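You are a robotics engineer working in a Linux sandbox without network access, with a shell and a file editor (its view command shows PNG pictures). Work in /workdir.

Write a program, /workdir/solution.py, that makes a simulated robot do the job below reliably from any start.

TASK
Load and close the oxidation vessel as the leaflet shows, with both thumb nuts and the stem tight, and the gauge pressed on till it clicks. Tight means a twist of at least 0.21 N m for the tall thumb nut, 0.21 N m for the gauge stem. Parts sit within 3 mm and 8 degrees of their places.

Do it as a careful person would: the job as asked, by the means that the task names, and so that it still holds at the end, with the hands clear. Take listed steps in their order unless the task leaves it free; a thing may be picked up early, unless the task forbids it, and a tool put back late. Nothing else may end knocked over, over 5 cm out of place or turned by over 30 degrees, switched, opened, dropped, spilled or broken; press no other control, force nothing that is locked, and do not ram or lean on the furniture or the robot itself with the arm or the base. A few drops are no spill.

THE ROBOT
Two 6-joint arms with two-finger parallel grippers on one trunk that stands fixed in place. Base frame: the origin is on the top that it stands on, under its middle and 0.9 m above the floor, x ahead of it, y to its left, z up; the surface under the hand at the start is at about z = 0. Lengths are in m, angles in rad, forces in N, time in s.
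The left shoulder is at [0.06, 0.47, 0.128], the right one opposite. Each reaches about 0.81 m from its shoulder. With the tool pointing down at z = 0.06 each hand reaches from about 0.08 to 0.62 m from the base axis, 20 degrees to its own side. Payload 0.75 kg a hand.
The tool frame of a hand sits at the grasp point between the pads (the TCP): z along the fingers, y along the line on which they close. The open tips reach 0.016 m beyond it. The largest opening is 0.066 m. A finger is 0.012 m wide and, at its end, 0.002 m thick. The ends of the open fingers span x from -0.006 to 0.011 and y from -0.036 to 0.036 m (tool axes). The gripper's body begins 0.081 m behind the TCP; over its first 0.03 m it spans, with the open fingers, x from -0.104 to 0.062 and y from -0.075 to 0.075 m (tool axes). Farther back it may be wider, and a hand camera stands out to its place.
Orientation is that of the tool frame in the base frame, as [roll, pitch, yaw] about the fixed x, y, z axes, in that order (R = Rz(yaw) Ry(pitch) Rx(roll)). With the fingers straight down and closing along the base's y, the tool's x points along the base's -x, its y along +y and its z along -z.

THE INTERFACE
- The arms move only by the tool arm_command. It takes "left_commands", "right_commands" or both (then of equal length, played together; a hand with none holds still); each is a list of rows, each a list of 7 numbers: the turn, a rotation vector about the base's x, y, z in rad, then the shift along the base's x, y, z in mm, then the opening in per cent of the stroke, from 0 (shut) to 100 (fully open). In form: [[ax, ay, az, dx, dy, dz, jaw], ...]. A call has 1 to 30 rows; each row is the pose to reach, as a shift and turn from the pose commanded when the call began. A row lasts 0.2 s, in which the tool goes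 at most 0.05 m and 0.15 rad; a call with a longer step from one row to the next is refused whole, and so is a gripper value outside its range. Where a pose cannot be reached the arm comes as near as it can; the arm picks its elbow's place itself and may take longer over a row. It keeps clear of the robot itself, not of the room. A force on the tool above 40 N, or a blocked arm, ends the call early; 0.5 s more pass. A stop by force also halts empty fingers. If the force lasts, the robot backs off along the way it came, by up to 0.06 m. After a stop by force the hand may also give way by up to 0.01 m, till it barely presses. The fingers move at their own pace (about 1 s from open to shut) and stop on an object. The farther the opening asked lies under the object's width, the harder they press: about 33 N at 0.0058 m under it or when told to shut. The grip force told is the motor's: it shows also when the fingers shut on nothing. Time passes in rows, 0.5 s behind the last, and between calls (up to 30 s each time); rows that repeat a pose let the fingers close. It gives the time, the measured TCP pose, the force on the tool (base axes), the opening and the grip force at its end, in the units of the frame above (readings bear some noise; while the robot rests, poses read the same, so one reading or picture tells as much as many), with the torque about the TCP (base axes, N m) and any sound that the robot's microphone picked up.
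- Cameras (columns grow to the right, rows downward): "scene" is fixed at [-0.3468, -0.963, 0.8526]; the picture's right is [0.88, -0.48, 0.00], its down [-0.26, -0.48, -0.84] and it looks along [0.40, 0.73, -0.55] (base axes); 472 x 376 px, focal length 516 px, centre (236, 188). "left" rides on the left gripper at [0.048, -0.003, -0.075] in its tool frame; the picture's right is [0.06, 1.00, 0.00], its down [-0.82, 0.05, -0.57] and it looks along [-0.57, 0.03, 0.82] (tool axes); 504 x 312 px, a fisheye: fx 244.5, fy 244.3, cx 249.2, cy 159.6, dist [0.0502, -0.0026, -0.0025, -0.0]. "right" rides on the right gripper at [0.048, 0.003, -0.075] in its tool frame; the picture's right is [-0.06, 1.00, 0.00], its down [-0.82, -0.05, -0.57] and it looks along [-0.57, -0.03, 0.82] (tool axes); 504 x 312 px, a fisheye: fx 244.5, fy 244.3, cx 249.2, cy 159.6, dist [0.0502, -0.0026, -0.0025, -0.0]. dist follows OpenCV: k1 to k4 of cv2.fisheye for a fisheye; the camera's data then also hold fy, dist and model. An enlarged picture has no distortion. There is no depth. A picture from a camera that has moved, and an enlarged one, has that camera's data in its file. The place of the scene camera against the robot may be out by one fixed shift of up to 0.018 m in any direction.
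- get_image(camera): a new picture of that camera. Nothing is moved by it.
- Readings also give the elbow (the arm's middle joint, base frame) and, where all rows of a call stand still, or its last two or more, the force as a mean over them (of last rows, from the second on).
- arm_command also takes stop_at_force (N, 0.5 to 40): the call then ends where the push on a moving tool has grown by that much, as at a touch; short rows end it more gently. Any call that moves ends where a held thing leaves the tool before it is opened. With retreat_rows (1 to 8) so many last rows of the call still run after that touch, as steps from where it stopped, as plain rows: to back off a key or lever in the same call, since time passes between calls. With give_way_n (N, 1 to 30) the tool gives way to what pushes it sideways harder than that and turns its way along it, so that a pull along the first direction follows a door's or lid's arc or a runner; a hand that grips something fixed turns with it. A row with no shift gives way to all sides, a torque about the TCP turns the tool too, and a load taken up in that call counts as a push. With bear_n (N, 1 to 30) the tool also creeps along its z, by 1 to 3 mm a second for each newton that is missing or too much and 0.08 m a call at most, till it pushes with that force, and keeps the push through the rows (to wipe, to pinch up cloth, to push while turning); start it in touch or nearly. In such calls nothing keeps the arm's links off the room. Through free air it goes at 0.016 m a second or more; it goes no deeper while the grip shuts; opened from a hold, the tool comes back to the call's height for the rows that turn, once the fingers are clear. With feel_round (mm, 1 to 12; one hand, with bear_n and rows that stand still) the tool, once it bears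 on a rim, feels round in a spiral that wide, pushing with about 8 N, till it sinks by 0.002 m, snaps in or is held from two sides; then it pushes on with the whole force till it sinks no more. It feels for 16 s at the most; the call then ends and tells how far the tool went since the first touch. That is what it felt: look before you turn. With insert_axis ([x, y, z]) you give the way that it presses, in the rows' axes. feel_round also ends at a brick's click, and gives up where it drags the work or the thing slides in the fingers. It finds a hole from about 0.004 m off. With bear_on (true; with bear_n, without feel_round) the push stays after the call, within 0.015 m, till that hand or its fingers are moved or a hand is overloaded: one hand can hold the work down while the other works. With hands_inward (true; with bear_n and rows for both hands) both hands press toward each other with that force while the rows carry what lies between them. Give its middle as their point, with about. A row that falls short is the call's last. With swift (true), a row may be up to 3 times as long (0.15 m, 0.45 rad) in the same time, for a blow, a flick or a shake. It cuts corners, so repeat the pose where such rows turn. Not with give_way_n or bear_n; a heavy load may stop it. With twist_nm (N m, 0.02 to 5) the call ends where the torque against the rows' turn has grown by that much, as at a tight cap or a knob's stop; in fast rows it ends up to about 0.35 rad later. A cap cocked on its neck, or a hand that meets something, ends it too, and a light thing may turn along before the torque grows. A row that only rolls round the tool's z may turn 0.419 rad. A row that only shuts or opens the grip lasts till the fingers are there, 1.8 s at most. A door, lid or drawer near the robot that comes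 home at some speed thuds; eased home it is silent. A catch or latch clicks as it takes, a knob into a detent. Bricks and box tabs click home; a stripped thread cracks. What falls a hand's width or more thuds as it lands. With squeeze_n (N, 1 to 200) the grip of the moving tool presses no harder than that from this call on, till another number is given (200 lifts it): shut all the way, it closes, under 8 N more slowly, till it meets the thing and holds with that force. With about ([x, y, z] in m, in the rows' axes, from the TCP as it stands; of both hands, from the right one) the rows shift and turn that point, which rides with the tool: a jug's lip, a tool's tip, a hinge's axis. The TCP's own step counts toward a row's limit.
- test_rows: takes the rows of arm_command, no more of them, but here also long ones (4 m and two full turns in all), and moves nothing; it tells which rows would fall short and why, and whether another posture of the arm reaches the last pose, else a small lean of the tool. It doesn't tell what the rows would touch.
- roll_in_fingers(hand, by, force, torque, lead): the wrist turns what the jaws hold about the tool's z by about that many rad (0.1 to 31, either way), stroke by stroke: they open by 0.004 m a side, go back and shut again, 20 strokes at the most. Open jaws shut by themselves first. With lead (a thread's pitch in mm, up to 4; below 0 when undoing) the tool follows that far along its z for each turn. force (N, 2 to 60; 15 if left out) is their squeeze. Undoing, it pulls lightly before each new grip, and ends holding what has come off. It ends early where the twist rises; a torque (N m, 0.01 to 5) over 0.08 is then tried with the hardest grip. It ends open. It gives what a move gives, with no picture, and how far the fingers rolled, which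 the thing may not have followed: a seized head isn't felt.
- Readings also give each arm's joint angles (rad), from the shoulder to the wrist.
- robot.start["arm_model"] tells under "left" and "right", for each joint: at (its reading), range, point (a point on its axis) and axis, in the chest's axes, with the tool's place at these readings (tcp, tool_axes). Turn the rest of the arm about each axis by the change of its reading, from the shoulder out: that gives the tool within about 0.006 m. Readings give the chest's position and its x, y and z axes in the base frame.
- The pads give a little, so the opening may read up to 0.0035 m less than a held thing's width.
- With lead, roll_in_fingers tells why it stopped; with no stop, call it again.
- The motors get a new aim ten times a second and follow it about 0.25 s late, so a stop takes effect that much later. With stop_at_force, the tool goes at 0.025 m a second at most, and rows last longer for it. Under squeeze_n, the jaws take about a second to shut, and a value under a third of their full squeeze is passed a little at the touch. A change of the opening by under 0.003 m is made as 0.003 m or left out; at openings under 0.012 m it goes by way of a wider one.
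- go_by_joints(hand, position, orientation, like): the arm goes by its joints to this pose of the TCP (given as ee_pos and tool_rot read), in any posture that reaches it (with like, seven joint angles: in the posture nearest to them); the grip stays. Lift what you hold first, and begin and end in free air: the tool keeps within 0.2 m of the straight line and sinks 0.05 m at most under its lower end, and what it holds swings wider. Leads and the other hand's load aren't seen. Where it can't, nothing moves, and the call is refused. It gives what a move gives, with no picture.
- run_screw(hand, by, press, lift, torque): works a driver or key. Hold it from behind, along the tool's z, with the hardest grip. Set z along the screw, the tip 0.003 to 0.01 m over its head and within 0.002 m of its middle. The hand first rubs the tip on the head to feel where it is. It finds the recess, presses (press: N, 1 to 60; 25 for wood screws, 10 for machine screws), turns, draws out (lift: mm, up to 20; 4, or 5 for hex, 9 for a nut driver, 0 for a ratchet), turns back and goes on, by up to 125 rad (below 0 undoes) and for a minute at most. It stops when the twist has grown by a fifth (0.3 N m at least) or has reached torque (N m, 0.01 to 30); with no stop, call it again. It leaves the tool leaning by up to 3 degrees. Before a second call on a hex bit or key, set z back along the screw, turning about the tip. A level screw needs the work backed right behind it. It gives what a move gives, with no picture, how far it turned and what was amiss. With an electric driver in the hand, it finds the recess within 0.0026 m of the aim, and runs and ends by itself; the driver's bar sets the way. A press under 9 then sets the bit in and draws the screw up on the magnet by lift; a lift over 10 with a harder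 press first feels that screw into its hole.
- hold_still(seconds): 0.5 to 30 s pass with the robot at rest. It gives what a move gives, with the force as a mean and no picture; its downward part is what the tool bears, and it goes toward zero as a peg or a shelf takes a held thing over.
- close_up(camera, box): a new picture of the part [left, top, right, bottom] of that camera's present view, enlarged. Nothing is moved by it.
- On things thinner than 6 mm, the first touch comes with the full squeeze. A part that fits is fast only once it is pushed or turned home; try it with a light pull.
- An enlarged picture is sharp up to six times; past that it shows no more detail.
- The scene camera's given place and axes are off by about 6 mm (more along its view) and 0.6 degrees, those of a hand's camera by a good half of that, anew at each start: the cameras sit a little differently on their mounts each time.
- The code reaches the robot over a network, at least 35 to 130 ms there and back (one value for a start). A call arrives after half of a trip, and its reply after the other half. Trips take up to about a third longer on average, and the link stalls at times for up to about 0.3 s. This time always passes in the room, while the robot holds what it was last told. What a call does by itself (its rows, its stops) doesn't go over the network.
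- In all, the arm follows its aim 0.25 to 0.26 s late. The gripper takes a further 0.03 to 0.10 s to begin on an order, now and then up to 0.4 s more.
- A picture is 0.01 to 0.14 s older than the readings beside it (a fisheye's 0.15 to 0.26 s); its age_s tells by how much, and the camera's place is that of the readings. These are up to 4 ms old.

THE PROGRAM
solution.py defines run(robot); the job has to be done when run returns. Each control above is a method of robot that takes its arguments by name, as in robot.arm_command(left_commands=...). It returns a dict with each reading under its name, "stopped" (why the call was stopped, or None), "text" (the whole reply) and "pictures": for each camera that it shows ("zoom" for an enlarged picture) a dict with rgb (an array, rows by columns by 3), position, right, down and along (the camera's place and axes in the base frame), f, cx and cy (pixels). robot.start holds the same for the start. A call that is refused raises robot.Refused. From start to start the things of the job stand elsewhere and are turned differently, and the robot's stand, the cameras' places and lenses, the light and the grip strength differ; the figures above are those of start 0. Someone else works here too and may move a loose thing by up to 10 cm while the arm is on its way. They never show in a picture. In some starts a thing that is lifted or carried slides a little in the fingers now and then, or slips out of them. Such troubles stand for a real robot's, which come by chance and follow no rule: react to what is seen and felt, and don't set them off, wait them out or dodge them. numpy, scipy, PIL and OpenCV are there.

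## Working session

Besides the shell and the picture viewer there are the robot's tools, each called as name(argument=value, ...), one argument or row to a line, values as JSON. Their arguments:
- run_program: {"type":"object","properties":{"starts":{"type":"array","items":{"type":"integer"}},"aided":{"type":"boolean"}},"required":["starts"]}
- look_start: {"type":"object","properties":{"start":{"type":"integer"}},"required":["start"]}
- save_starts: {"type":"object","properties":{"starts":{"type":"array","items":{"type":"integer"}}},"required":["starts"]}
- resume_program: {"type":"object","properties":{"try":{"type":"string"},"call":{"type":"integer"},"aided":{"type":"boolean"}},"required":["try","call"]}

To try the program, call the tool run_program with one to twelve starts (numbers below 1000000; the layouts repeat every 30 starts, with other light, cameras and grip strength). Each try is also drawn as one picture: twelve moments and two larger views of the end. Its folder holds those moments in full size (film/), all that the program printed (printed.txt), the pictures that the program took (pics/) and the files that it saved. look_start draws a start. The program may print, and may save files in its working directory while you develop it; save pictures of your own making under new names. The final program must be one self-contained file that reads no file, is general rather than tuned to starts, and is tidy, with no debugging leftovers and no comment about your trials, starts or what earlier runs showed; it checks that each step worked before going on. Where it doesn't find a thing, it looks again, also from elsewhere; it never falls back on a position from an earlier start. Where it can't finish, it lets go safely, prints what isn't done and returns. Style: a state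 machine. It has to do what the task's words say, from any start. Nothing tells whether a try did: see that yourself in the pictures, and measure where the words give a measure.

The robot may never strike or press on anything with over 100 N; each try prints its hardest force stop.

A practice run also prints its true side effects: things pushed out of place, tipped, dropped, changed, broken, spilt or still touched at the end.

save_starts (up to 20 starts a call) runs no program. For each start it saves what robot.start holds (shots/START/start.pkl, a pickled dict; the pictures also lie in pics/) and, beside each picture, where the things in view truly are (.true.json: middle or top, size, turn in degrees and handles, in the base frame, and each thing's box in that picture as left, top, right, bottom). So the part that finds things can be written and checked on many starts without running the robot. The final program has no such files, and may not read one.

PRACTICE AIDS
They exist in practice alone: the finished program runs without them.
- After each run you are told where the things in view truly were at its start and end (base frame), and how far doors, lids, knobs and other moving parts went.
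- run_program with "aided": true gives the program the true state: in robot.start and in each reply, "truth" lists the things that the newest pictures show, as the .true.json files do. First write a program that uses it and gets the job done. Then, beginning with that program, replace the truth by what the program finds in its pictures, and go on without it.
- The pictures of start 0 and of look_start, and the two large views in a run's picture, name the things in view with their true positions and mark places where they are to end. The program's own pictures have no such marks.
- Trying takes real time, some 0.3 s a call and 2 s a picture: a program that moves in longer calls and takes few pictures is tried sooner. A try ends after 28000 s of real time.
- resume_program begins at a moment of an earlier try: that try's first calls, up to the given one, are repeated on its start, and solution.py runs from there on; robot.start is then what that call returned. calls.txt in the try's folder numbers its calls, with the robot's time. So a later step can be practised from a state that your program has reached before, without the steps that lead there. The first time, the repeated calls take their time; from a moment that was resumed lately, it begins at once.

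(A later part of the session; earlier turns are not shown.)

```bash
cd /workdir; cat src/00_head.py src/10_shape.py src/20_vision.py
```

```text
"""Loads and closes the oxidation vessel.

The hand cameras find every part by fitting its known shape to the edges in a
picture. The arms are calibrated against the finger tips and the bolted-down
vessel. A state machine then takes the parts one by one, in the leaflet's
order, through find, grasp, place and check.

Lengths are in metres, except in the shape tables, which are in millimetres.
"""
import itertools

import cv2
import numpy as np
from scipy.optimize import least_squares
from scipy.spatial.transform import Rotation

MM = 0.001
UP = np.array([0.0, 0.0, 1.0])


# ---------------------------------------------------------------- geometry

def turn(vector):
    """Rotation matrix of a rotation vector."""
    return cv2.Rodrigues(np.asarray(vector, float))[0]


def turn_vector(matrix):
    return Rotation.from_matrix(matrix).as_rotvec()


def unit(v):
    return v / (np.linalg.norm(v, axis=-1, keepdims=True) + 1e-12)


def wrap(angle, period=2 * np.pi):
    return (angle + period / 2) % period - period / 2


def swing(a, b):
    """Shortest rotation that takes direction a to direction b."""
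    axis = np.cross(a, b)
    return turn(unit(axis) * np.arctan2(np.linalg.norm(axis), a @ b))


class Pose:
    """A place p and an orientation R."""

    def __init__(self, p=(0, 0, 0), R=None):
        self.p = np.array(p, float)
        self.R = np.eye(3) if R is None else np.array(R, float)

    def __matmul__(self, other):
        return Pose(self.at(other.p), self.R @ other.R)

    def at(self, points):
        """Points of this frame, in the outer frame."""
        return np.asarray(points) @ self.R.T + self.p

    def local(self, points):
        """Points of the outer frame, in this frame."""
        return (np.asarray(points) - self.p) @ self.R

    def inverse(self):
        return Pose(-self.p @ self.R, self.R.T)

    def moved(self, shift, spin=(0, 0, 0), about=None):
        """This pose turned about a point (its own by default), then shifted."""
        about = self.p if about is None else about
        S = turn(spin)
        return Pose(about + S @ (self.p - about) + shift, S @ self.R)

    def up(self, height):
        return Pose(self.p + height * UP, self.R)

    @property
    def axis(self):
        return self.R[:, 2]

    @property
    def yaw(self):
        return np.arctan2(self.R[1, 0] - self.R[0, 1], self.R[0, 0] + self.R[1, 1])

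    @property
    def lean(self):
        return np.arccos(np.clip(self.R[2, 2], -1, 1))


def upright(p, yaw=0.0):
    return Pose(p, turn(yaw * UP))


def hand_turn(yaw, tilt=0.0, roll=0.0):
    """Fingers down, camera facing the heading yaw; a positive tilt raises the camera."""
    return turn(yaw * UP) @ np.diag([-1.0, 1.0, -1.0]) @ turn([0, tilt, 0]) @ turn([roll, 0, 0])


# ------------------------------------------------------------------ shapes

PLAIN, WARM, BLUE, BLACK = range(4)
WARMTH = np.array([0, 1, -1, 0])
DARKNESS = np.array([0, 0, 0, 1])


def body(colour, *profile, at=(0, 0), edges=True):
    """A solid of revolution: its outline as radius, height, radius, height, ..."""
    return colour, np.reshape(profile, (-1, 2)) * MM, np.array(at) * MM, edges


class Shape:
    """A part made of solids of revolution whose axes run along its z."""

    def __init__(self, *bodies):
        faces, rims, sides = [], [], []
        for colour, outline, (x, y), edges in bodies:
            for (r0, z0), (r1, z1) in zip(outline, outline[1:]):
                faces.append((x, y, r0, z0, r1, z1 + 1e-6 * (z0 == z1), colour))
                if edges and r0 == r1 and z1 - z0 > 3 * MM:
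                    sides.append((x, y, r0, z0, z1))
            rims += [(x, y, r, z) for r, z in outline if edges and r > 0]
        self.faces = np.array(faces)
        self.rims = np.array(sorted(set(rims))).reshape(-1, 4)
        self.sides = np.array(sides).reshape(-1, 5)
        x, y, r0, z0, r1, z1, _ = self.faces.T
        self.height = max(z0.max(), z1.max())
        self.radius = (np.hypot(x, y) + np.maximum(r0, r1)).max()
        self.middle = np.array([0, 0, self.height / 2])
        self.size = np.hypot(self.radius, self.height / 2)

    def edges(self, eye, step):
        """Points on the rims and outlines as seen from eye, and their directions."""
        points, along = [], []
        for x, y, r, z in self.rims:
            count = max(10, int(2 * np.pi * r / step))
            a = 2 * np.pi * (np.arange(count) + 0.5) / count
            points.append(np.c_[x + r * np.cos(a), y + r * np.sin(a), np.full(count, z)])
            along.append(np.c_[-np.sin(a), np.cos(a), np.zeros(count)])
        for x, y, r, z0, z1 in self.sides:
            away = np.hypot(eye[0] - x, eye[1] - y)
            if away > 1.05 * r:
                count = max(3, int((z1 - z0) / step))
                z = z0 + (z1 - z0) * (np.arange(count) + 0.5) / count
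                for side in (1, -1):
                    a = np.arctan2(eye[1] - y, eye[0] - x) + side * np.arccos(r / away)
                    points.append(np.c_[np.full(count, x + r * np.cos(a)),
                                        np.full(count, y + r * np.sin(a)), z])
                    along.append(np.tile(UP, (count, 1)))
        return np.vstack(points), np.vstack(along)

    def cast(self, eye, rays):
        """How far each ray from eye runs till it meets the part, and the colour there."""
        x, y, r0, z0, r1, z1, colour = self.faces.T
        slope = (r1 - r0) / (z1 - z0)
        dx, dy, dz = rays.T[:, :, None]
        ex, ey, er, dr = eye[0] - x, eye[1] - y, r0 + slope * (eye[2] - z0), slope * dz
        a = dx * dx + dy * dy - dr * dr
        b = ex * dx + ey * dy - er * dr
        square = (er * dx - ex * dr) ** 2 + (er * dy - ey * dr) ** 2 - (ex * dy - ey * dx) ** 2
        root = np.sqrt(np.maximum(square, 0))
        depth = np.full(a.shape, np.inf)
        for t in ((-b - root) / a, (-b + root) / a):
            share = (eye[2] + t * dz - z0) / (z1 - z0)
            depth = np.where((square > 0) & (t > 0) & (share >= 0) & (share <= 1) & (t < depth), t, depth)
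        nearest = depth.min(1)
        return nearest, np.where(np.isfinite(nearest), colour[depth.argmin(1)], PLAIN).astype(int)


# ------------------------------------------------------------------ vision

class View:
    """An undistorted picture, the camera's pose, and where the fingers hide it."""

    def __init__(self, picture, camera, fingers=()):
        self.rgb, self.camera, self.f = picture["rgb"], camera, picture["f"]
        self.centre = np.array([picture["cx"], picture["cy"]]) - 0.5
        rgb = cv2.GaussianBlur(self.rgb.astype(np.float32), (0, 0), 0.8)
        tone = np.sqrt(rgb * 255 + 400)
        warmth = 200 * (rgb[..., 0] - rgb[..., 2]) / (rgb[..., 0] + rgb[..., 2] + 40)
        self.layers = np.dstack([tone, warmth])
        self.free = np.zeros(rgb.shape[:2], np.uint8)
        self.free[4:-4, 4:-4] = 1
        for corners in fingers:
            hull = cv2.convexHull(np.round(self.pixel(corners)).astype(np.int32))
            cv2.fillConvexPoly(self.free, hull, 0)
        self.free = cv2.erode(self.free, np.ones((7, 7), np.uint8))
        self.slopes = {}

    def pixel(self, points):
        v = self.camera.local(points)
        return self.centre + self.f * v[..., :2] / np.maximum(v[..., 2:], 0.005)

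    def ray(self, pixels):
        a = (np.asarray(pixels, float) - self.centre) / self.f
        return unit(np.concatenate([a, np.ones(a.shape[:-1] + (1,))], -1) @ self.camera.R.T)

    def on_level(self, pixels, height):
        ray = self.ray(pixels)
        return self.camera.p + ray * (height - self.camera.p[2]) / ray[..., 2:]

    def sees(self, pixels):
        i = np.clip(np.round(pixels), 0, np.array(self.free.shape[::-1]) - 1).astype(int)
        return self.free[i[..., 1], i[..., 0]] > 0

    def sample(self, pixels):
        grid = np.asarray(pixels, np.float32)
        return cv2.remap(self.layers, grid[..., 0], grid[..., 1], cv2.INTER_LINEAR,
                         borderMode=cv2.BORDER_REPLICATE)

    def edge_maps(self, shrink):
        if shrink not in self.slopes:
            small = cv2.resize(self.layers, None, fx=1 / shrink, fy=1 / shrink, interpolation=cv2.INTER_AREA)
            free = cv2.resize(self.free, small.shape[1::-1], interpolation=cv2.INTER_NEAREST)
            self.slopes[shrink] = cv2.GaussianBlur(edge_maps(small) * free[..., None], (0, 0), 1.0)
        return self.slopes[shrink]


def edge_maps(layers):
    """Six maps: edge direction (as a double angle), rise of warmth, rise of brightness."""
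    gx, gy = (cv2.Sobel(layers, cv2.CV_32F, *order) / 8 for order in ((1, 0), (0, 1)))
    xx, xy, yy = ((a[..., :3] * b[..., :3]).mean(2) for a, b in ((gx, gx), (gx, gy), (gy, gy)))
    plain = 1 / (xx + yy + 3.0 ** 2)
    warm = 1 / np.sqrt(gx[..., 3] ** 2 + gy[..., 3] ** 2 + 8.0 ** 2)
    lx, ly = gx[..., :3].mean(2), gy[..., :3].mean(2)
    light = 1 / np.sqrt(lx ** 2 + ly ** 2 + 10.0 ** 2)
    return np.dstack([(xx - yy) * plain, 2 * xy * plain, gx[..., 3] * warm, gy[..., 3] * warm,
                      lx * light, ly * light])


class Outline:
    """The edges that a shape should show in a view, with the colour step across each."""

    def __init__(self, view, shape, pose, others=(), spacing=4.0):
        eye = view.camera.p
        grain = np.linalg.norm(pose.at(shape.middle) - eye) / view.f
        local, along = shape.edges(pose.local(eye), spacing * grain)
        points = pose.at(local)
        pixels = view.pixel(points)
        along = unit(view.pixel(pose.at(local + 1e-4 * along)) - pixels)
        normal = np.c_[along[:, 1], -along[:, 0]]
        keep = view.sees(pixels)
        local, points, pixels, normal = local[keep], points[keep], pixels[keep], normal[keep]
        rays = view.ray(np.vstack([pixels + 0.8 * normal, pixels - 0.8 * normal]))
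        depth, colour = shape.cast(pose.local(eye), rays @ pose.R)
        for other, place in others:
            nearer, its = other.cast(place.local(eye), rays @ place.R)
            depth, colour = np.minimum(depth, nearer), np.where(nearer < depth, its, colour)
        depth, colour = depth.reshape(2, -1), colour.reshape(2, -1)
        keep = depth.max(0) > np.linalg.norm(points - eye, axis=1) - 0.4 * MM - 1.5 * grain
        self.local, self.pixels, self.normal = local[keep], pixels[keep], normal[keep]
        self.warm = np.sign(WARMTH[colour[0]] - WARMTH[colour[1]])[keep]
        self.light = (DARKNESS[colour[1]] - DARKNESS[colour[0]])[keep] * (self.warm == 0)
        self.weight = np.where((self.warm != 0) | (self.light != 0), 2.0, 1.0)

    def weights(self):
        """What each point wants to see in the six edge maps."""
        nx, ny = self.normal.T
        return np.c_[nx * nx - ny * ny, 2 * nx * ny, 2 * self.warm[:, None] * self.normal,
                     1.5 * self.light[:, None] * self.normal].astype(np.float32)

    def best_shift(self, view, reach):
        """The shift in the picture, of up to reach pixels, that lays most points on edges."""
        shrink = 2 if reach < 70 else 3
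        w = int(reach / shrink) + 1
        maps = cv2.copyMakeBorder(view.edge_maps(shrink), w, w + 1, w, w + 1, cv2.BORDER_CONSTANT)
        skip = 1 + len(self.pixels) // 160
        total = np.zeros((2 * w + 1, 2 * w + 1), np.float32)
        for (x, y), wants in zip(((self.pixels[::skip] + 0.5) / shrink).astype(int), self.weights()[::skip]):
            total += maps[y:y + 2 * w + 1, x:x + 2 * w + 1] @ wants
        y, x = np.unravel_index(total.argmax(), total.shape)
        return (np.array([x, y]) - w) * shrink, total.max() / self.weight[::skip].sum()


def nearest_edges(view, pixels, normal, warm, light, reach):
    """For each point, how far along its normal the likeliest edge lies, and how clear it is."""
    steps = np.arange(-reach - 1, reach + 1.01, 0.5)
    line = pixels[:, None] + normal[:, None] * steps[:, None]
    aside = 1.3 * np.c_[-normal[:, 1], normal[:, 0]][:, None]
    values = sum(view.sample(line + k * aside) for k in (-1, 0, 1)) / 3
    rise, steps = values[:, 2:] - values[:, :-2], steps[1:-1]
    plain = np.linalg.norm(rise[..., :3], axis=2) / np.sqrt(3)
    signed = np.maximum(0.7 * warm[:, None] * rise[..., 3] + 0.6 * light[:, None] * rise[..., :3].mean(2), 0)
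    strength = np.where(((warm != 0) | (light != 0))[:, None], signed + 0.1 * plain, plain)
    peak = np.zeros_like(strength)
    inner = strength[:, 1:-1]
    peak[:, 1:-1] = inner * ((inner >= strength[:, :-2]) & (inner > strength[:, 2:]))
    best = (peak / (peak + 8) * np.exp(-0.5 * (steps / (0.6 * reach)) ** 2)).argmax(1).clip(1, len(steps) - 2)
    rows = np.arange(len(pixels))
    a, b, c = (strength[rows, best + k] for k in (-1, 0, 1))
    offset = steps[best] + 0.5 * np.clip(0.5 * (a - c) / (a - 2 * b + c - 1e-9), -1, 1)
    return offset, np.clip((peak[rows, best] - 1.2) / 4, 0, 1)


class Fit:
    """A shape's pose in a view. quality is the share of its edges that were found."""

    def __init__(self, pose, quality=0.0, count=0, cost=0.0):
        self.pose, self.quality, self.count, self.cost = pose, quality, count, cost


def refine(view, shape, pose, guess, stiffness, others, reaches):
    """Moves a pose onto the nearest edges; stiffness ties it to the guess."""
    pivot = guess.at(shape.middle)
    for reach in reaches:
        seen = Outline(view, shape, pose, others)
        if len(seen.pixels) < 12:
            return Fit(guess)
        offset, clear = nearest_edges(view, seen.pixels, seen.normal, seen.warm, seen.light, reach)
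        target = seen.pixels + seen.normal * offset[:, None]
        for _ in range(3):
            points, middle = pose.at(seen.local), pose.at(shape.middle)
            v = view.camera.local(points)
            miss = ((view.pixel(points) - target) * seen.normal).sum(1)
            pull = np.c_[seen.normal, -(seen.normal * v[:, :2]).sum(1) / v[:, 2]] * (view.f / v[:, 2:])
            pull = pull @ view.camera.R.T
            J = np.c_[pull, np.cross(points - middle, pull)]
            w = 0.15 * clear * seen.weight / (1 + (miss / max(0.5, reach / 4)) ** 2)
            off = np.r_[middle - pivot, turn_vector(pose.R @ guess.R.T)]
            step = -np.linalg.solve(J.T @ (J * w[:, None]) + stiffness, J.T @ (w * miss) + stiffness @ off)
            pose = pose.moved(step[:3], step[3:], middle)
    found = clear * np.exp(-0.5 * (miss / (0.6 + view.f / 3000)) ** 2)
    return Fit(pose, found @ seen.weight / seen.weight.sum(), len(found), off @ stiffness @ off)


def spread(shift, spin, axes=np.eye(3)):
    """Stiffness of a guess that is good to so many metres and radians along the given axes."""
    out = np.zeros((6, 6))
    out[:3, :3] = axes @ np.diag(np.broadcast_to(shift, 3) ** -2.0) @ axes.T
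    out[3:, 3:] = axes @ np.diag(np.broadcast_to(spin, 3) ** -2.0) @ axes.T
    return out


def fit(view, shape, guesses, stiffness, others=(), tries=4):
    """The pose near one of the guesses at which the shape best matches the view."""
    starts = []
    loose = np.linalg.inv(stiffness)[:3, :3]
    for guess in guesses:
        sight = guess.at(shape.middle) - view.camera.p
        distance, way = np.linalg.norm(sight), unit(sight)
        across = np.eye(3) - np.outer(way, way)
        reach = 2.5 * np.sqrt(np.linalg.eigvalsh(across @ loose @ across)[-1]) * view.f / distance
        deep = 1 / np.sqrt(way @ stiffness[:3, :3] @ way)
        notch = 2.5 * distance ** 2 / (view.f * shape.size)
        notches = min(4, int(2.2 * deep / notch))
        for k in range(-notches, notches + 1):
            pose = guess.moved(way * k * max(notch, 0.5 * deep))
            seen = Outline(view, shape, pose, others, 6.0)
            if len(seen.pixels) >= 10:
                shift, score = seen.best_shift(view, np.clip(reach, 4, 150))
                middle = pose.at(shape.middle)
                ray = view.ray(view.pixel(middle) + shift)
                length = (ray @ stiffness[:3, :3] @ (middle - view.camera.p)) / (ray @ stiffness[:3, :3] @ ray)
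                starts.append((score, pose.moved(view.camera.p + ray * length - middle), guess))
    starts.sort(key=lambda s: -s[0])
    fits = [refine(view, shape, pose, guess, stiffness, others, (6, 4, 3, 2, 2))
            for _, pose, guess in starts[:tries]]
    return max(fits, key=lambda f: f.quality - 0.002 * f.cost, default=Fit(guesses[0]))
```

```bash
cd /workdir; cat dev/lib.py dev/dims.py dev/fing.py dev/kin.py dev/base.py dev/base2.py dev/em1.py dev/mont.py
```

```text
import pickle,glob,sys,os,json,time
for _f in sorted(glob.glob('/workdir/src/*.py')): exec(compile(open(_f).read(),_f,'exec'))
sys.path.insert(0,'/workdir/dev')
from mont import mont
np.set_printoptions(precision=4,suppress=True,linewidth=200)
def rpy(v): return Rotation.from_euler('xyz',v).as_matrix()
def rawcam(p): return Pose(p['position'],Rotation.from_matrix(np.array([p['right'],p['down'],p['along']]).T).as_matrix())
def overlay(v,items,sc=1,gamma=1.0,crop=False):
    im=(255*(v.rgb[:,:,::-1]/255.)**gamma).astype(np.uint8)
    im=cv2.resize(im,None,fx=sc,fy=sc,interpolation=cv2.INTER_CUBIC); U=[]
    for k,it in enumerate(items):
        o=Outline(v,*it,spacing=4/sc**.5); U.append(o.pixels)
        for p,w,l in zip(o.pixels,o.warm,o.light):
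            x,y=np.round((p+.5)*sc-.5).astype(int)
            cv2.rectangle(im,(x,y),(x,y),(255,0,255) if w else (255,255,0) if l else [(0,230,0),(0,0,255)][k%2],-1)
    if crop and len(np.vstack(U)):
        U=np.vstack(U)*sc; a=np.maximum(U.min(0)-20,0).astype(int); b=(U.max(0)+20).astype(int); im=im[a[1]:b[1],a[0]:b[0]]
    return im
exec(open('/workdir/dev/lib.py').read())
from scipy.spatial import cKDTree
FIN=np.array([[8.6,0,15.5],[-1.1,0,15.5],[-23,6,-45],[8.6,2.1,15.5],[21,27.6,-45],[-23,27.6,-45],[21,6,-45]])*MM
def loadv(f):
    d=pickle.load(open(f,'rb')); h=d['side']; r=d['r']; tool=Pose(r[h+'_ee_pos'],rpy(r[h+'_tool_rot'])); g=r[h+'_grip_width']
    v=View(d['pic'],rawcam(d['pic']),[tool.at((FIN+[0,g/2-.002,0])*[1,s,1]) for s in(1,-1)]); v.d=d; return v
def tpose(t,shape,yaw_only=False):
    if t['tilt']==0: return upright([*t['centre'][:2],t['foot_top_z'][0]],np.radians(t['yaw']))
def calib(name,build,D,fixed,data,loose=(.006,.04),it=14):
    sh=build(**D); F=[]
    for v,gs in data:
        f=fit(v,sh,gs,spread(*loose),tries=6); g=min(gs,key=lambda g:np.linalg.norm(turn_vector(g.R@f.pose.R.T))); F.append([v,g,f])
    free=[k for k in D if k not in fixed]; S=spread(*loose)
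    for i in range(it):
        W=6 if i<3 else 4 if i<7 else 2.5
        sh=build(**D); H=np.eye(len(free))*2; b=0; pert=[build(**{**D,k:D[k]+.01}) for k in free]
        for e in F:
            v,g,f=e; f=e[2]=refine(v,sh,f.pose,g,S,(),(W,W))
            if f.quality<.12: continue
            o=Outline(v,sh,f.pose); off,c=nearest_edges(v,o.pixels,o.normal,o.warm,o.light,W)
            eye=f.pose.local(v.camera.p); st=4*np.linalg.norm(f.pose.at(sh.middle)-v.camera.p)/v.f
            dn=lambda P:((v.pixel(P)-o.pixels)*o.normal).sum(1)
            K=[]
            for s2 in pert:
                L=s2.edges(eye,st)[0]; d,j=cKDTree(L).query(o.local); K.append(dn(f.pose.at(L[j]))/.01*(d<3e-5))
            mid=f.pose.at(sh.middle)
            J=np.array([dn(f.pose.moved(x[:3],x[3:],mid).at(o.local))/1e-5 for x in np.eye(6)*1e-5]).T; K=np.array(K).T
            w=.15*c*o.weight/(1+(off/(W/4))**2); A=np.linalg.inv(J.T@(J*w[:,None])+S); JK=J.T@(K*w[:,None])
            H+=K.T@(K*w[:,None])-JK.T@A@JK; b=b+K.T@(w*off)
        d=np.linalg.solve(H,b); D={**D,**{k:D[k]+np.clip(x,-.6,.6) for k,x in zip(free,d)}}
    print(name,{k:round(float(x),2) for k,x in D.items()},'\n   q',[round(e[2].quality,2) for e in F])
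    return build(**D),F
def data_for(nm,key,shape):
    out=[]
    for st in(7,3):
        T=[t for t in pickle.load(open(f'/workdir/runs/009_start{st}/start.pkl','rb'))['truth'] if t['name']==nm][0]
        for j in range(4):
            v=loadv(f'/workdir/runs/009_start{st}/{key}{j}.pkl')
            if T['tilt']==0: gs=[tpose(T,shape)]
            else:
                gs=[]
                for a in np.arange(0,6.28,.26):
                    R=turn(a*UP)@turn([0,np.radians(T['tilt']),0]); gs.append(Pose(T['centre']-R@shape.middle,R))
            out.append((v,gs))
    return out
P={}
P['head']=('steel vessel head',lambda R,zd,c,Rf,zf,Rn,zn,ys,Rb,zb,Rh:Shape(body(PLAIN,0,0,Rf,0,Rf,zf,R,zf,R,zd-c,R-c,zd,Rn,zd,Rn,zn-.7,Rn-.7,zn,0,zn),*[body(PLAIN,Rh,0,Rb,0,Rb,zb,Rh,zb,Rh,0,at=(s*ys,0)) for s in(1,-1)],*[body(PLAIN,0,0,r,0,r,zb-.5,0,zb-.5,at=(s*x,0),edges=False) for s in(1,-1) for x,r in((30,15),(45,11))]),dict(R=28,zd=38,c=1.5,Rf=31,zf=7,Rn=4,zn=50,ys=62,Rb=12,zb=8,Rh=4.7),['ys'])
P['gasket']=('copper gasket',lambda R,r,h:Shape(body(WARM,r,0,R,0,R,h,r,h,r,0)),dict(R=12,r=5.4,h=2),['R'])
P['washer']=('steel washer',lambda R,r,h:Shape(body(PLAIN,r,0,R,0,R,h,r,h,r,0)),dict(R=10,r=4.7,h=2),['R'])
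P['ring']=('black seal ring',lambda R,r,h:Shape(body(BLACK,r,0,R,0,R,h,r,h,r,0)),dict(R=29.5,r=24.5,h=4),['R'])
P['nut']=('tall thumb nut',lambda r,rc,zc,Rs,z1,Rk,c,H:Shape(body(WARM,r,20,r,zc,rc,0,Rs,0,Rs,z1),body(BLACK,Rs,z1,Rk,z1,Rk,H-c,Rk-c,H,0,H)),dict(r=4.3,rc=5.6,zc=1.3,Rs=8,z1=26,Rk=13.7,c=1.2,H=40),['H'])
P['stem']=('gauge stem',lambda Rk,z1,Rt,z2,Rs,H,rc,r,zc:Shape(body(PLAIN,0,0,Rk,0,Rk,z1,Rt,z1,Rt,z2),body(WARM,Rt,z2,Rs,z2,Rs,H,rc,H,r,H-zc,r,H-12)),dict(Rk=13.7,z1=16,Rt=6,z2=44,Rs=10,H=61,rc=6.2,r=4.3,zc=2),['H'])
P['gauge']=('pressure gauge',lambda Rp,z1,R,z2,Rd,H,Rc:Shape(body(WARM,0,0,Rp,0,Rp,z1),body(PLAIN,0,z1,R,z1,R,z2,Rd,H,0,H),body(BLACK,Rc,H,Rc,H+.5,0,H+.5)),dict(Rp=4,z1=17,R=26,z2=37,Rd=24,H=38.5,Rc=2),['R','H'])
P['cover']=('white liner cover',lambda z0,R,z1,c,Rk,H,ck:Shape(body(PLAIN,0,0,20,0,20,z0,edges=False),body(PLAIN,0,z0,R,z0,R,z1-c,R-c,z1,Rk,z1,Rk,H-ck,Rk-ck,H,0,H)),dict(z0=3,R=23,z1=9,c=.7,Rk=7.5,H=17,ck=1),['R','H'])
P['liner']=('glass liner',lambda R,z0,z1:Shape(body(BLUE,R,z0,R,z1)),dict(R=23.1,z0=70,z1=75),['R','z1'])
P['coil']=('copper coil',lambda R,r,H:Shape(body(WARM,r,1,R,1,R,H,r,H,r,1)),dict(R=18.8,r=16,H=72),['R'])
P['spring']=('hold-down spring',lambda R,r,H:Shape(body(PLAIN,r,1,R,1,R,H,r,H,r,1)),dict(R=11.2,r=9.3,H=15),['R'])
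if __name__=='__main__':
    ims=[]
    for key in sys.argv[1:] or P:
        nm,build,D,fixed=P[key]
        sh,F=calib(key,build,D,fixed,data_for(nm,key,build(**D)),loose=(.008,.04) if key not in('nut','stem') else (.008,.1))
        for k in(0,2): 
            im=overlay(F[k][0],[(sh,F[k][2].pose)],1.5,crop=True); s=330/max(im.shape[:2]); ims.append(cv2.resize(im,None,fx=s,fy=s,interpolation=cv2.INTER_AREA))
    mont(ims,'/workdir/view/m.png',6)
exec(open('/workdir/dev/lib.py').read())
# finger lines in the tool frame (mm): A,B tip corners; C on the inner -x edge; O outer tip corner, D on the outer silhouette
def lines(x,gap):
    A,B,C,O,D=x.reshape(5,3)*MM; P=[];T=[]
    for s in(1,-1):
        for a,b,n,lo,hi in((A,B,8,.15,.85),(B,C,14,.06,.7),(O,D,14,.06,.45)):
            t=np.linspace(lo,hi,n)[:,None]; p=a+(b-a)*t; p=(p+[0,gap/2,0])*[1,s,1]
            P.append(p); T.append(np.tile((b-a)*[1,s,1]*s*(-1 if a is O else 1),(n,1)))
    return np.vstack(P),np.vstack(T)
def outw(u,n):
    c=np.repeat(u.reshape(2,-1,2).mean(1),len(u)//2,0); return n*np.sign(((u-c)*n).sum(1))[:,None]
x=np.array([10.3,0,12.2, .4,0,12.6, -8,1.5,-20, 10.3,1.2,12.2, 18,12,-20.])
V=[]
for st in(7,3):
  for h in('right','left'):
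    for j in(100,60,20):
        d=pickle.load(open(f'/workdir/runs/009_start{st}/{h}_f{j}.pkl','rb')); s=1 if h=='left' else -1
        cam=Pose([.0479,-.0029*s,-.0742],Rotation.from_matrix(np.array([[.0599*s,.9982,0],[-.8168,.049*s,-.5748],[-.5738,.0344*s,.8183]]).T).as_matrix())
        V.append((len(V)//3,View(d['pic'],cam),d['r'][h+'_grip_width']))
sh=np.zeros((4,3)); free=[0,1,2,3,4,5,6,7,10,12,13]
def build(z):
    y=x.copy(); y[free]=z[:len(free)]; y[9]=y[0]; y[11]=y[2]; return y,np.vstack([np.zeros(3),z[len(free):].reshape(-1,3)])
z=np.r_[x[free],np.zeros(9)]
for W in(40,30,20,12,6,3,2,2):
    y,sh=build(z); C=[]
    for k,v,g in V:
        P,T=lines(y,g); P=P-sh[k]*MM; u=v.pixel(P); t=unit(v.pixel(P+T*.01)-u); n=outw(u,np.c_[t[:,1],-t[:,0]])
        o,c=nearest_edges(v,u,n,np.zeros(len(u)),np.ones(len(u)),W); C.append((u+n*o[:,None],n,c*v.sees(u)))
    def f(z):
        y,sh=build(z); return np.concatenate([((v.pixel(lines(y,g)[0]-sh[k]*MM)-m)*n).sum(1)*c for (k,v,g),(m,n,c) in zip(V,C)])
    r=least_squares(f,z,loss='cauchy',f_scale=W/4); z=r.x; print(W,np.median(abs(r.fun)).round(2),np.mean([c[2].mean() for c in C]).round(2))
y,sh=build(z); print(y.reshape(5,3),sh)
ims=[]
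for k,v,g in V[::2]:
    im=v.rgb[:,:,::-1].copy()
    for p in v.pixel(lines(y,g)[0]-sh[k]*MM): cv2.circle(im,tuple(np.round(p).astype(int).tolist()),1,(0,255,0),-1)
    ims.append(im[150:])
mont(ims,'/workdir/view/m.png',3)
# mean over the start pictures
out={'left':[],'right':[]}
for i in range(30):
    S=pickle.load(open(f'/workdir/shots/{i}/start.pkl','rb'))
    for h in out:
        p=S['pictures'][h]; K=np.array([[p['f'],0,p['cx']-.5],[0,p['fy'],p['cy']-.5],[0,0,1]]); K2=np.array([[474,0,249.5],[0,474,325.5],[0,0,1.]])
        m=cv2.fisheye.initUndistortRectifyMap(K,np.array(p['dist']),np.eye(3),K2,(504,504),cv2.CV_32FC1)
        v=View(dict(rgb=cv2.remap(p['rgb'],*m,cv2.INTER_CUBIC),f=474,cx=250,cy=326),V[0 if h=='right' else 3][1].camera); s=np.zeros(3)
        P,T=lines(y,S[h+'_grip_width'])
        for W in(40,25,12,6,3,3):
            u=v.pixel(P-s*MM); t=unit(v.pixel(P-s*MM+T*.01)-u); n=outw(u,np.c_[t[:,1],-t[:,0]])
            o,c=nearest_edges(v,u,n,np.zeros(len(u)),np.ones(len(u)),W); mm=u+n*o[:,None]; c=c*v.sees(u)
            r=least_squares(lambda s:((v.pixel(P-s*MM)-mm)*n).sum(1)*c,s,loss='cauchy',f_scale=W/4); s=r.x
        out[h].append(np.r_[s,np.median(abs(r.fun))])
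for h in out: print(h,np.mean(out[h],0),np.std(out[h],0),np.abs(out[h]).max(0),[out[h][k] for k in(0,1,7)])
class Kin:
    def __init__(s,m,chest=(0,0,0.128)):
        k=[0,1,3,4,5,6]
        s.q0=np.array(m['at'])[k]; s.rng=np.array(m['range'])[k]
        s.pt=np.array(m['point'])[k]+chest; s.ax=np.array(m['axis'])[k]; s.ax/=np.linalg.norm(s.ax,axis=1)[:,None]
        s.p0=np.array(m['tcp'])+chest; s.R0=Rot.from_matrix(np.array(m['tool_axes']).T).as_matrix()
    def fk(s,q,jac=False):
        R=np.eye(3); t=np.zeros(3); A=[];P=[]
        Rs=Rot.from_rotvec(s.ax*(np.asarray(q)-s.q0)[:,None]).as_matrix()
        for i in range(6):
            A.append(R@s.ax[i]); P.append(R@s.pt[i]+t)
            t=t+R@(s.pt[i]-Rs[i]@s.pt[i]); R=R@Rs[i]
        p=R@s.p0+t
        if not jac: return p,R@s.R0
        A=np.array(A);P=np.array(P)
        return p,R@s.R0,np.vstack([np.cross(A,p-P).T,A.T])
    def ik(s,p,R,q):
        q=np.array(q,float)
        for i in range(40):
            a,B,J=s.fk(q,True)
            e=np.r_[p-a,Rot.from_matrix(R@B.T).as_rotvec()]
            if np.abs(e).max()<1e-7: break
            dq=np.linalg.solve(J.T@J+1e-6*np.eye(6),J.T@e); q+=dq/max(1,np.abs(dq).max()/0.4)
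        return q
import numpy as np, cv2, pickle, time
from scipy.spatial.transform import Rotation as Rot
np.set_printoptions(precision=4,suppress=True,linewidth=200)
LOG=[]
def rpy(v): return Rot.from_euler('xyz',v).as_matrix()
def down(yaw=0.,tilt=0.):
    return Rot.from_euler('z',yaw).as_matrix()@np.diag([-1.,1,-1])@Rot.from_euler('y',tilt).as_matrix()
class Arm:
    def __init__(s,robot,side):
        s.robot=robot; s.side=side; s.take(robot.start); s.jaw=100
    def take(s,r):
        if s.side+'_ee_pos' in r:
            s.r=r; s.p=np.array(r[s.side+'_ee_pos']); s.R=rpy(r[s.side+'_tool_rot']); s.f=np.array(r[s.side+'_wrist_force']); s.w=r[s.side+'_grip_width']; s.q=np.array(r[s.side+'_joint angles'])
        return r
    def rel(s,d,rv=(0,0,0),step=0.03,hold=0,jaw=None,**k):
        if jaw is not None: s.jaw=jaw
        d=np.array(d,float); rv=np.array(rv,float)
        n=int(max(1,np.ceil(np.linalg.norm(d)/step),np.ceil(np.linalg.norm(rv)/0.14)))
        rows=[[*(rv*(i+1)/n),*(d*1000*(i+1)/n),s.jaw] for i in range(n)]
        rows+= [rows[-1]]*hold
        return s.take(s.robot.arm_command(**{s.side+'_commands':[[float(x) for x in r] for r in rows]},**k))
    def go(s,p,R=None,it=2,**k):
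        R=s.R if R is None else R
        for i in range(it):
            r=s.rel(np.array(p)-s.p,Rot.from_matrix(R@s.R.T).as_rotvec(),**k)
            if r['stopped']: print('stopped',r['stopped']); break
        return r
    def pic(s,name,box=None,cam=None):
        cam=cam or s.side
        r=s.robot.get_image(camera=cam) if box is None else s.robot.close_up(camera=cam,box=box)
        s.take(r)
        p=r['pictures'][cam if box is None else 'zoom']
        cv2.imwrite(name+'.png',p['rgb'][:,:,::-1])
        pickle.dump(dict(pic=p,r={k:v for k,v in s.r.items() if k!='pictures'},side=s.side,truth=r.get('truth'),box=box),open(name+'.pkl','wb'))
        return p
def truth(r,name): return [t for t in r['truth'] if t['name']==name]
CAMP=np.array([0.048,0,-0.075]); CAMA=np.array([-0.57,0,0.82])
def look(target,dist,yaw,tilt,off=0.35):
    """tool pose so that the camera sees target, 'off' rad above its axis"""
    R=down(yaw,tilt)
    a=np.arctan2(0.57,0.82)-off
    d=R@np.array([-np.sin(a),0,np.cos(a)])
    return np.array(target)-d*dist-R@CAMP,R
def box_for(A,target,half):
    R=A.R; c=A.p+R@CAMP; sg=1 if A.side=='left' else -1
    Rc=np.array([[0.06*sg,1,0],[-0.82,0.05*sg,-0.57],[-0.57,0.03*sg,0.82]])
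    v=Rc@R.T@(np.array(target)-c); th=np.arctan2(np.hypot(v[0],v[1]),v[2])
    u=np.array([249.2,159.6])+244.5*th*(1+.05*th*th)*v[:2]/np.hypot(v[0],v[1])
    h=244.5*half/np.linalg.norm(v)
    return [int(max(0,u[0]-h)),int(max(0,u[1]-h)),int(min(504,u[0]+h)),int(min(312,u[1]+h))]
from ba1 import *
exec(open('kin.py').read())
D,out=pickle.load(open('/workdir/view/ba2.pkl','rb'))
for st,X in out.items():
    V=[load(f) for f in sorted(glob.glob(f'/workdir/runs/008_start{st}/c??.pkl'))]
    S=pickle.load(open(f'/workdir/runs/008_start{st}/start.pkl','rb'))
    data=[]
    for v,x in zip(V,X):
        s=v.d['side']; r=v.d['r']; K=Kin(S['arm_model'][s]); q=np.array(r[s+'_joint angles'])[[0,1,3,4,5,6]]
        if score(v,x,D)<120: continue
        data.append((s,q,K.fk(q,True),x,v))
    def res(p,mode):
        o=[]
        for s,q,(tp,tR,J),x,v in data:
            a=p[3:][(s=='left')*16:][:16]
            G=J[2]*10
            dq=a[:6]+np.array([0,a[12]*G[1]/4,a[13]*G[2]/3,a[14]*G[3],a[15]*G[4],0])*(mode>0)
            tw=J@dq; w=tw[3:]+tR@a[9:12]; c=x[:3]+Rot.from_rotvec(x[3:]).apply([0,0,.09])
            d=tw[:3]+np.cross(tw[3:],c-tp)+tR@a[6:9]+np.cross(tR@a[9:12],c-v.c)
            o.append(np.r_[(c+d-[p[0],p[1],.09])*1000,np.degrees((Rot.from_rotvec(w)*Rot.from_rotvec(x[3:])).as_rotvec()-[0,0,p[2]])*3])
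        pr=np.tile(np.r_[[1/.04]*6,[1/.003]*3,[1/.006]*3,[1/.05]*4],2)*p[3:]
        return np.r_[np.ravel(o),pr]
    for mode in(0,1):
        r=least_squares(res,np.r_[X[0][:2],X[0][5],np.zeros(32)],args=(mode,),loss='soft_l1'); o=r.fun[:-32].reshape(-1,6)/[1,1,1,3,3,3]
        print(st,mode,len(data),'rms',np.sqrt((o**2).mean(0)).round(2),'max',np.abs(o).max(0).round(1),r.x[:3])
        for a in r.x[3:].reshape(2,16): print('    ',np.degrees(a[:6]).round(1),(a[6:9]*1000).round(1),np.degrees(a[9:]).round(1))
    if st==0: print(o.round(1))
import cv2,numpy as np,sys
def mont(files,out,cols=3,h=None,w=None):
    ims=[cv2.imread(f) if isinstance(f,str) else f for f in files]
    if w: ims=[cv2.resize(i,(w,int(i.shape[0]*w/i.shape[1])),interpolation=cv2.INTER_AREA) for i in ims]
    rows=[]
    W=max(i.shape[1] for i in ims)
    for k in range(0,len(ims),cols):
        r=ims[k:k+cols]; H=max(i.shape[0] for i in r)
        row=np.zeros((H,W*cols,3),np.uint8)
        for j,i in enumerate(r): row[:i.shape[0],j*W:j*W+i.shape[1]]=i
        rows.append(row)
    cv2.imwrite(out,np.vstack(rows))
if __name__=='__main__':
    mont(sys.argv[3:],'/workdir/view/m.png',int(sys.argv[1]),w=int(sys.argv[2]) or None)
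```

View /workdir/start0/pics/000_scene.png

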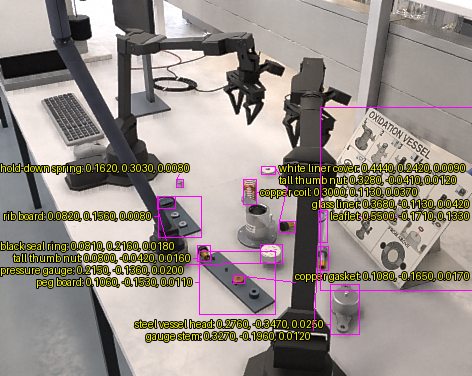

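```bash
cd /workdir; ls runs/009_start7 runs/009_start7/pics | head -120; cat solution.py | tail -70
```

```text
runs/009_start7:
calls.txt
coil0.pkl
coil0.png
coil1.pkl
coil1.png
coil2.pkl
coil2.png
coil3.pkl
coil3.png
cover0.pkl
cover0.png
cover1.pkl
cover1.png
cover2.pkl
cover2.png
cover3.pkl
cover3.png
film
film.png
gasket0.pkl
gasket0.png
gasket1.pkl
gasket1.png
gasket2.pkl
gasket2.png
gasket3.pkl
gasket3.png
gauge0.pkl
gauge0.png
gauge1.pkl
gauge1.png
gauge2.pkl
gauge2.png
gauge3.pkl
gauge3.png
hand0.pkl
hand0.png
hand1.pkl
hand1.png
head0.pkl
head0.png
head1.pkl
head1.png
head2.pkl
head2.png
head3.pkl
head3.png
left_f0.pkl
left_f0.png
left_f100.pkl
left_f100.png
left_f20.pkl
left_f20.png
left_f60.pkl
left_f60.png
left_g100.pkl
left_g100.png
left_g20.pkl
left_g20.png
liner0.pkl
liner0.png
liner1.pkl
liner1.png
liner2.pkl
liner2.png
liner3.pkl
liner3.png
nut0.pkl
nut0.png
nut1.pkl
nut1.png
nut2.pkl
nut2.png
nut3.pkl
nut3.png
pics
printed.txt
right_f0.pkl
right_f0.png
right_f100.pkl
right_f100.png
right_f20.pkl
right_f20.png
right_f60.pkl
right_f60.png
right_g100.pkl
right_g100.png
right_g20.pkl
right_g20.png
ring0.pkl
ring0.png
ring1.pkl
ring1.png
ring2.pkl
ring2.png
ring3.pkl
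ring3.png
solution.py
spring0.pkl
spring0.png
spring1.pkl
spring1.png
spring2.pkl
spring2.png
spring3.pkl
spring3.png
start.pkl
stem0.pkl
stem0.png
stem1.pkl
stem1.png
stem2.pkl
stem2.png
stem3.pkl
stem3.png
washer0.pkl
washer0.png
washer1.pkl
washer1.png
        pickle.dump(dict(pic=p,r={k:v for k,v in s.r.items() if k!='pictures'},side=s.side,truth=r.get('truth'),box=box),open(name+'.pkl','wb'))
        return p
def truth(r,name): return [t for t in r['truth'] if t['name']==name]
class Kin:
    def __init__(s,m,chest=(0,0,0.128)):
        k=[0,1,3,4,5,6]
        s.q0=np.array(m['at'])[k]; s.rng=np.array(m['range'])[k]
        s.pt=np.array(m['point'])[k]+chest; s.ax=np.array(m['axis'])[k]; s.ax/=np.linalg.norm(s.ax,axis=1)[:,None]
        s.p0=np.array(m['tcp'])+chest; s.R0=Rot.from_matrix(np.array(m['tool_axes']).T).as_matrix()
    def fk(s,q,jac=False):
        R=np.eye(3); t=np.zeros(3); A=[];P=[]
        Rs=Rot.from_rotvec(s.ax*(np.asarray(q)-s.q0)[:,None]).as_matrix()
        for i in range(6):
            A.append(R@s.ax[i]); P.append(R@s.pt[i]+t)
            t=t+R@(s.pt[i]-Rs[i]@s.pt[i]); R=R@Rs[i]
        p=R@s.p0+t
        if not jac: return p,R@s.R0
        A=np.array(A);P=np.array(P)
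        return p,R@s.R0,np.vstack([np.cross(A,p-P).T,A.T])
    def ik(s,p,R,q):
        q=np.array(q,float)
        for i in range(40):
            a,B,J=s.fk(q,True)
            e=np.r_[p-a,Rot.from_matrix(R@B.T).as_rotvec()]
            if np.abs(e).max()<1e-7: break
            dq=np.linalg.solve(J.T@J+1e-6*np.eye(6),J.T@e); q+=dq/max(1,np.abs(dq).max()/0.4)
        return q
CAMP=np.array([0.048,0,-0.075]); CAMA=np.array([-0.57,0,0.82])
def look(target,dist,yaw,tilt,off=0.35):
    """tool pose so that the camera sees target, 'off' rad above its axis"""
    R=down(yaw,tilt)
    a=np.arctan2(0.57,0.82)-off
    d=R@np.array([-np.sin(a),0,np.cos(a)])
    return np.array(target)-d*dist-R@CAMP,R
def box_for(A,target,half):
    R=A.R; c=A.p+R@CAMP; sg=1 if A.side=='left' else -1
    Rc=np.array([[0.06*sg,1,0],[-0.82,0.05*sg,-0.57],[-0.57,0.03*sg,0.82]])
    v=Rc@R.T@(np.array(target)-c); th=np.arctan2(np.hypot(v[0],v[1]),v[2])
    u=np.array([249.2,159.6])+244.5*th*(1+.05*th*th)*v[:2]/np.hypot(v[0],v[1])
    h=244.5*half/np.linalg.norm(v)
    return [int(max(0,u[0]-h)),int(max(0,u[1]-h)),int(min(504,u[0]+h)),int(min(312,u[1]+h))]
def run(robot):
    arms={s:Arm(robot,s) for s in('left','right')}
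    pickle.dump({k:v for k,v in robot.start.items()},open('start.pkl','wb'))
    L,A=arms['left'],arms['right']
    T={}
    for t in robot.start['truth']: T.setdefault(t['name'],[]).append(t)
    L.go([0.25,0.38,0.28],down(),it=1); A.take(L.r)
    for side,names in(('right',['steel vessel head','copper gasket','tall thumb nut','gauge stem','pressure gauge']),('left',['glass liner','copper coil','white liner cover','hold-down spring','black seal ring','steel washer'])):
        A=arms[side]; sg=1 if side=='left' else -1
        A.take(arms['right'].r)
        for nm in names:
            for k,t in enumerate(T.get(nm,[])[:1]):
                c=np.array(t['centre']); half=max(t['size'])*0.6+0.014
                y0=np.arctan2(c[1]-0.47*sg,c[0]-0.06)
                for j,(dist,yaw,tilt) in enumerate([(.19,y0,0.3),(.2,y0+.7,-.4),(.23,y0,-0.7),(.2,y0-.7,-.4)]):
                    p,R=look(c,dist+(0.03 if t['size'][2]>.07 else 0),yaw,tilt,0.3)
                    if j==0: A.go(np.r_[(A.p[:2]+p[:2])/2,0.2],None,it=1,step=0.045)
                    A.go(p,R,it=1,step=0.04,hold=2)
                    A.pic('%s%d'%(nm.split()[-1],j),box_for(A,c,half))
        A.go(np.r_[A.p[:2],0.2],None,it=1)
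        A.go([0.3,0.38*sg,0.2],down(),it=1)
        for j in(100,60,20,0):
            A.rel([0,0,0],jaw=j,hold=2); A.pic('%s_f%d'%(side,j),[140,20,360,240])
            if j in(100,20): A.pic('%s_g%d'%(side,j))
        A.rel([0,0,0],jaw=100)
    L,A=arms['left'],arms['right']; A.take(L.r)
    L.go([0.3,0.1,0.22],down(),it=1); A.take(L.r)
    for j,yaw in enumerate((1.57,0.8)):
        p,R=look([0.3,0.1,0.28],0.33,yaw,-1.2,0.3); A.go(p,R,it=1,hold=2); A.pic('hand%d'%j,box_for(A,[0.3,0.1,0.28],0.13))
```

```bash
cd /workdir/runs/009_start7; python ../../dev/mont.py 6 260 liner0.png liner2.png coil0.png coil2.png cover0.png spring0.png ring0.png washer0.png gasket0.png head0.png head2.png nut0.png nut2.png stem0.png stem2.png gauge0.png gauge2.png hand0.png; cat printed.txt | tail -20; ls /workdir/pics
```

```text
(no output)
```

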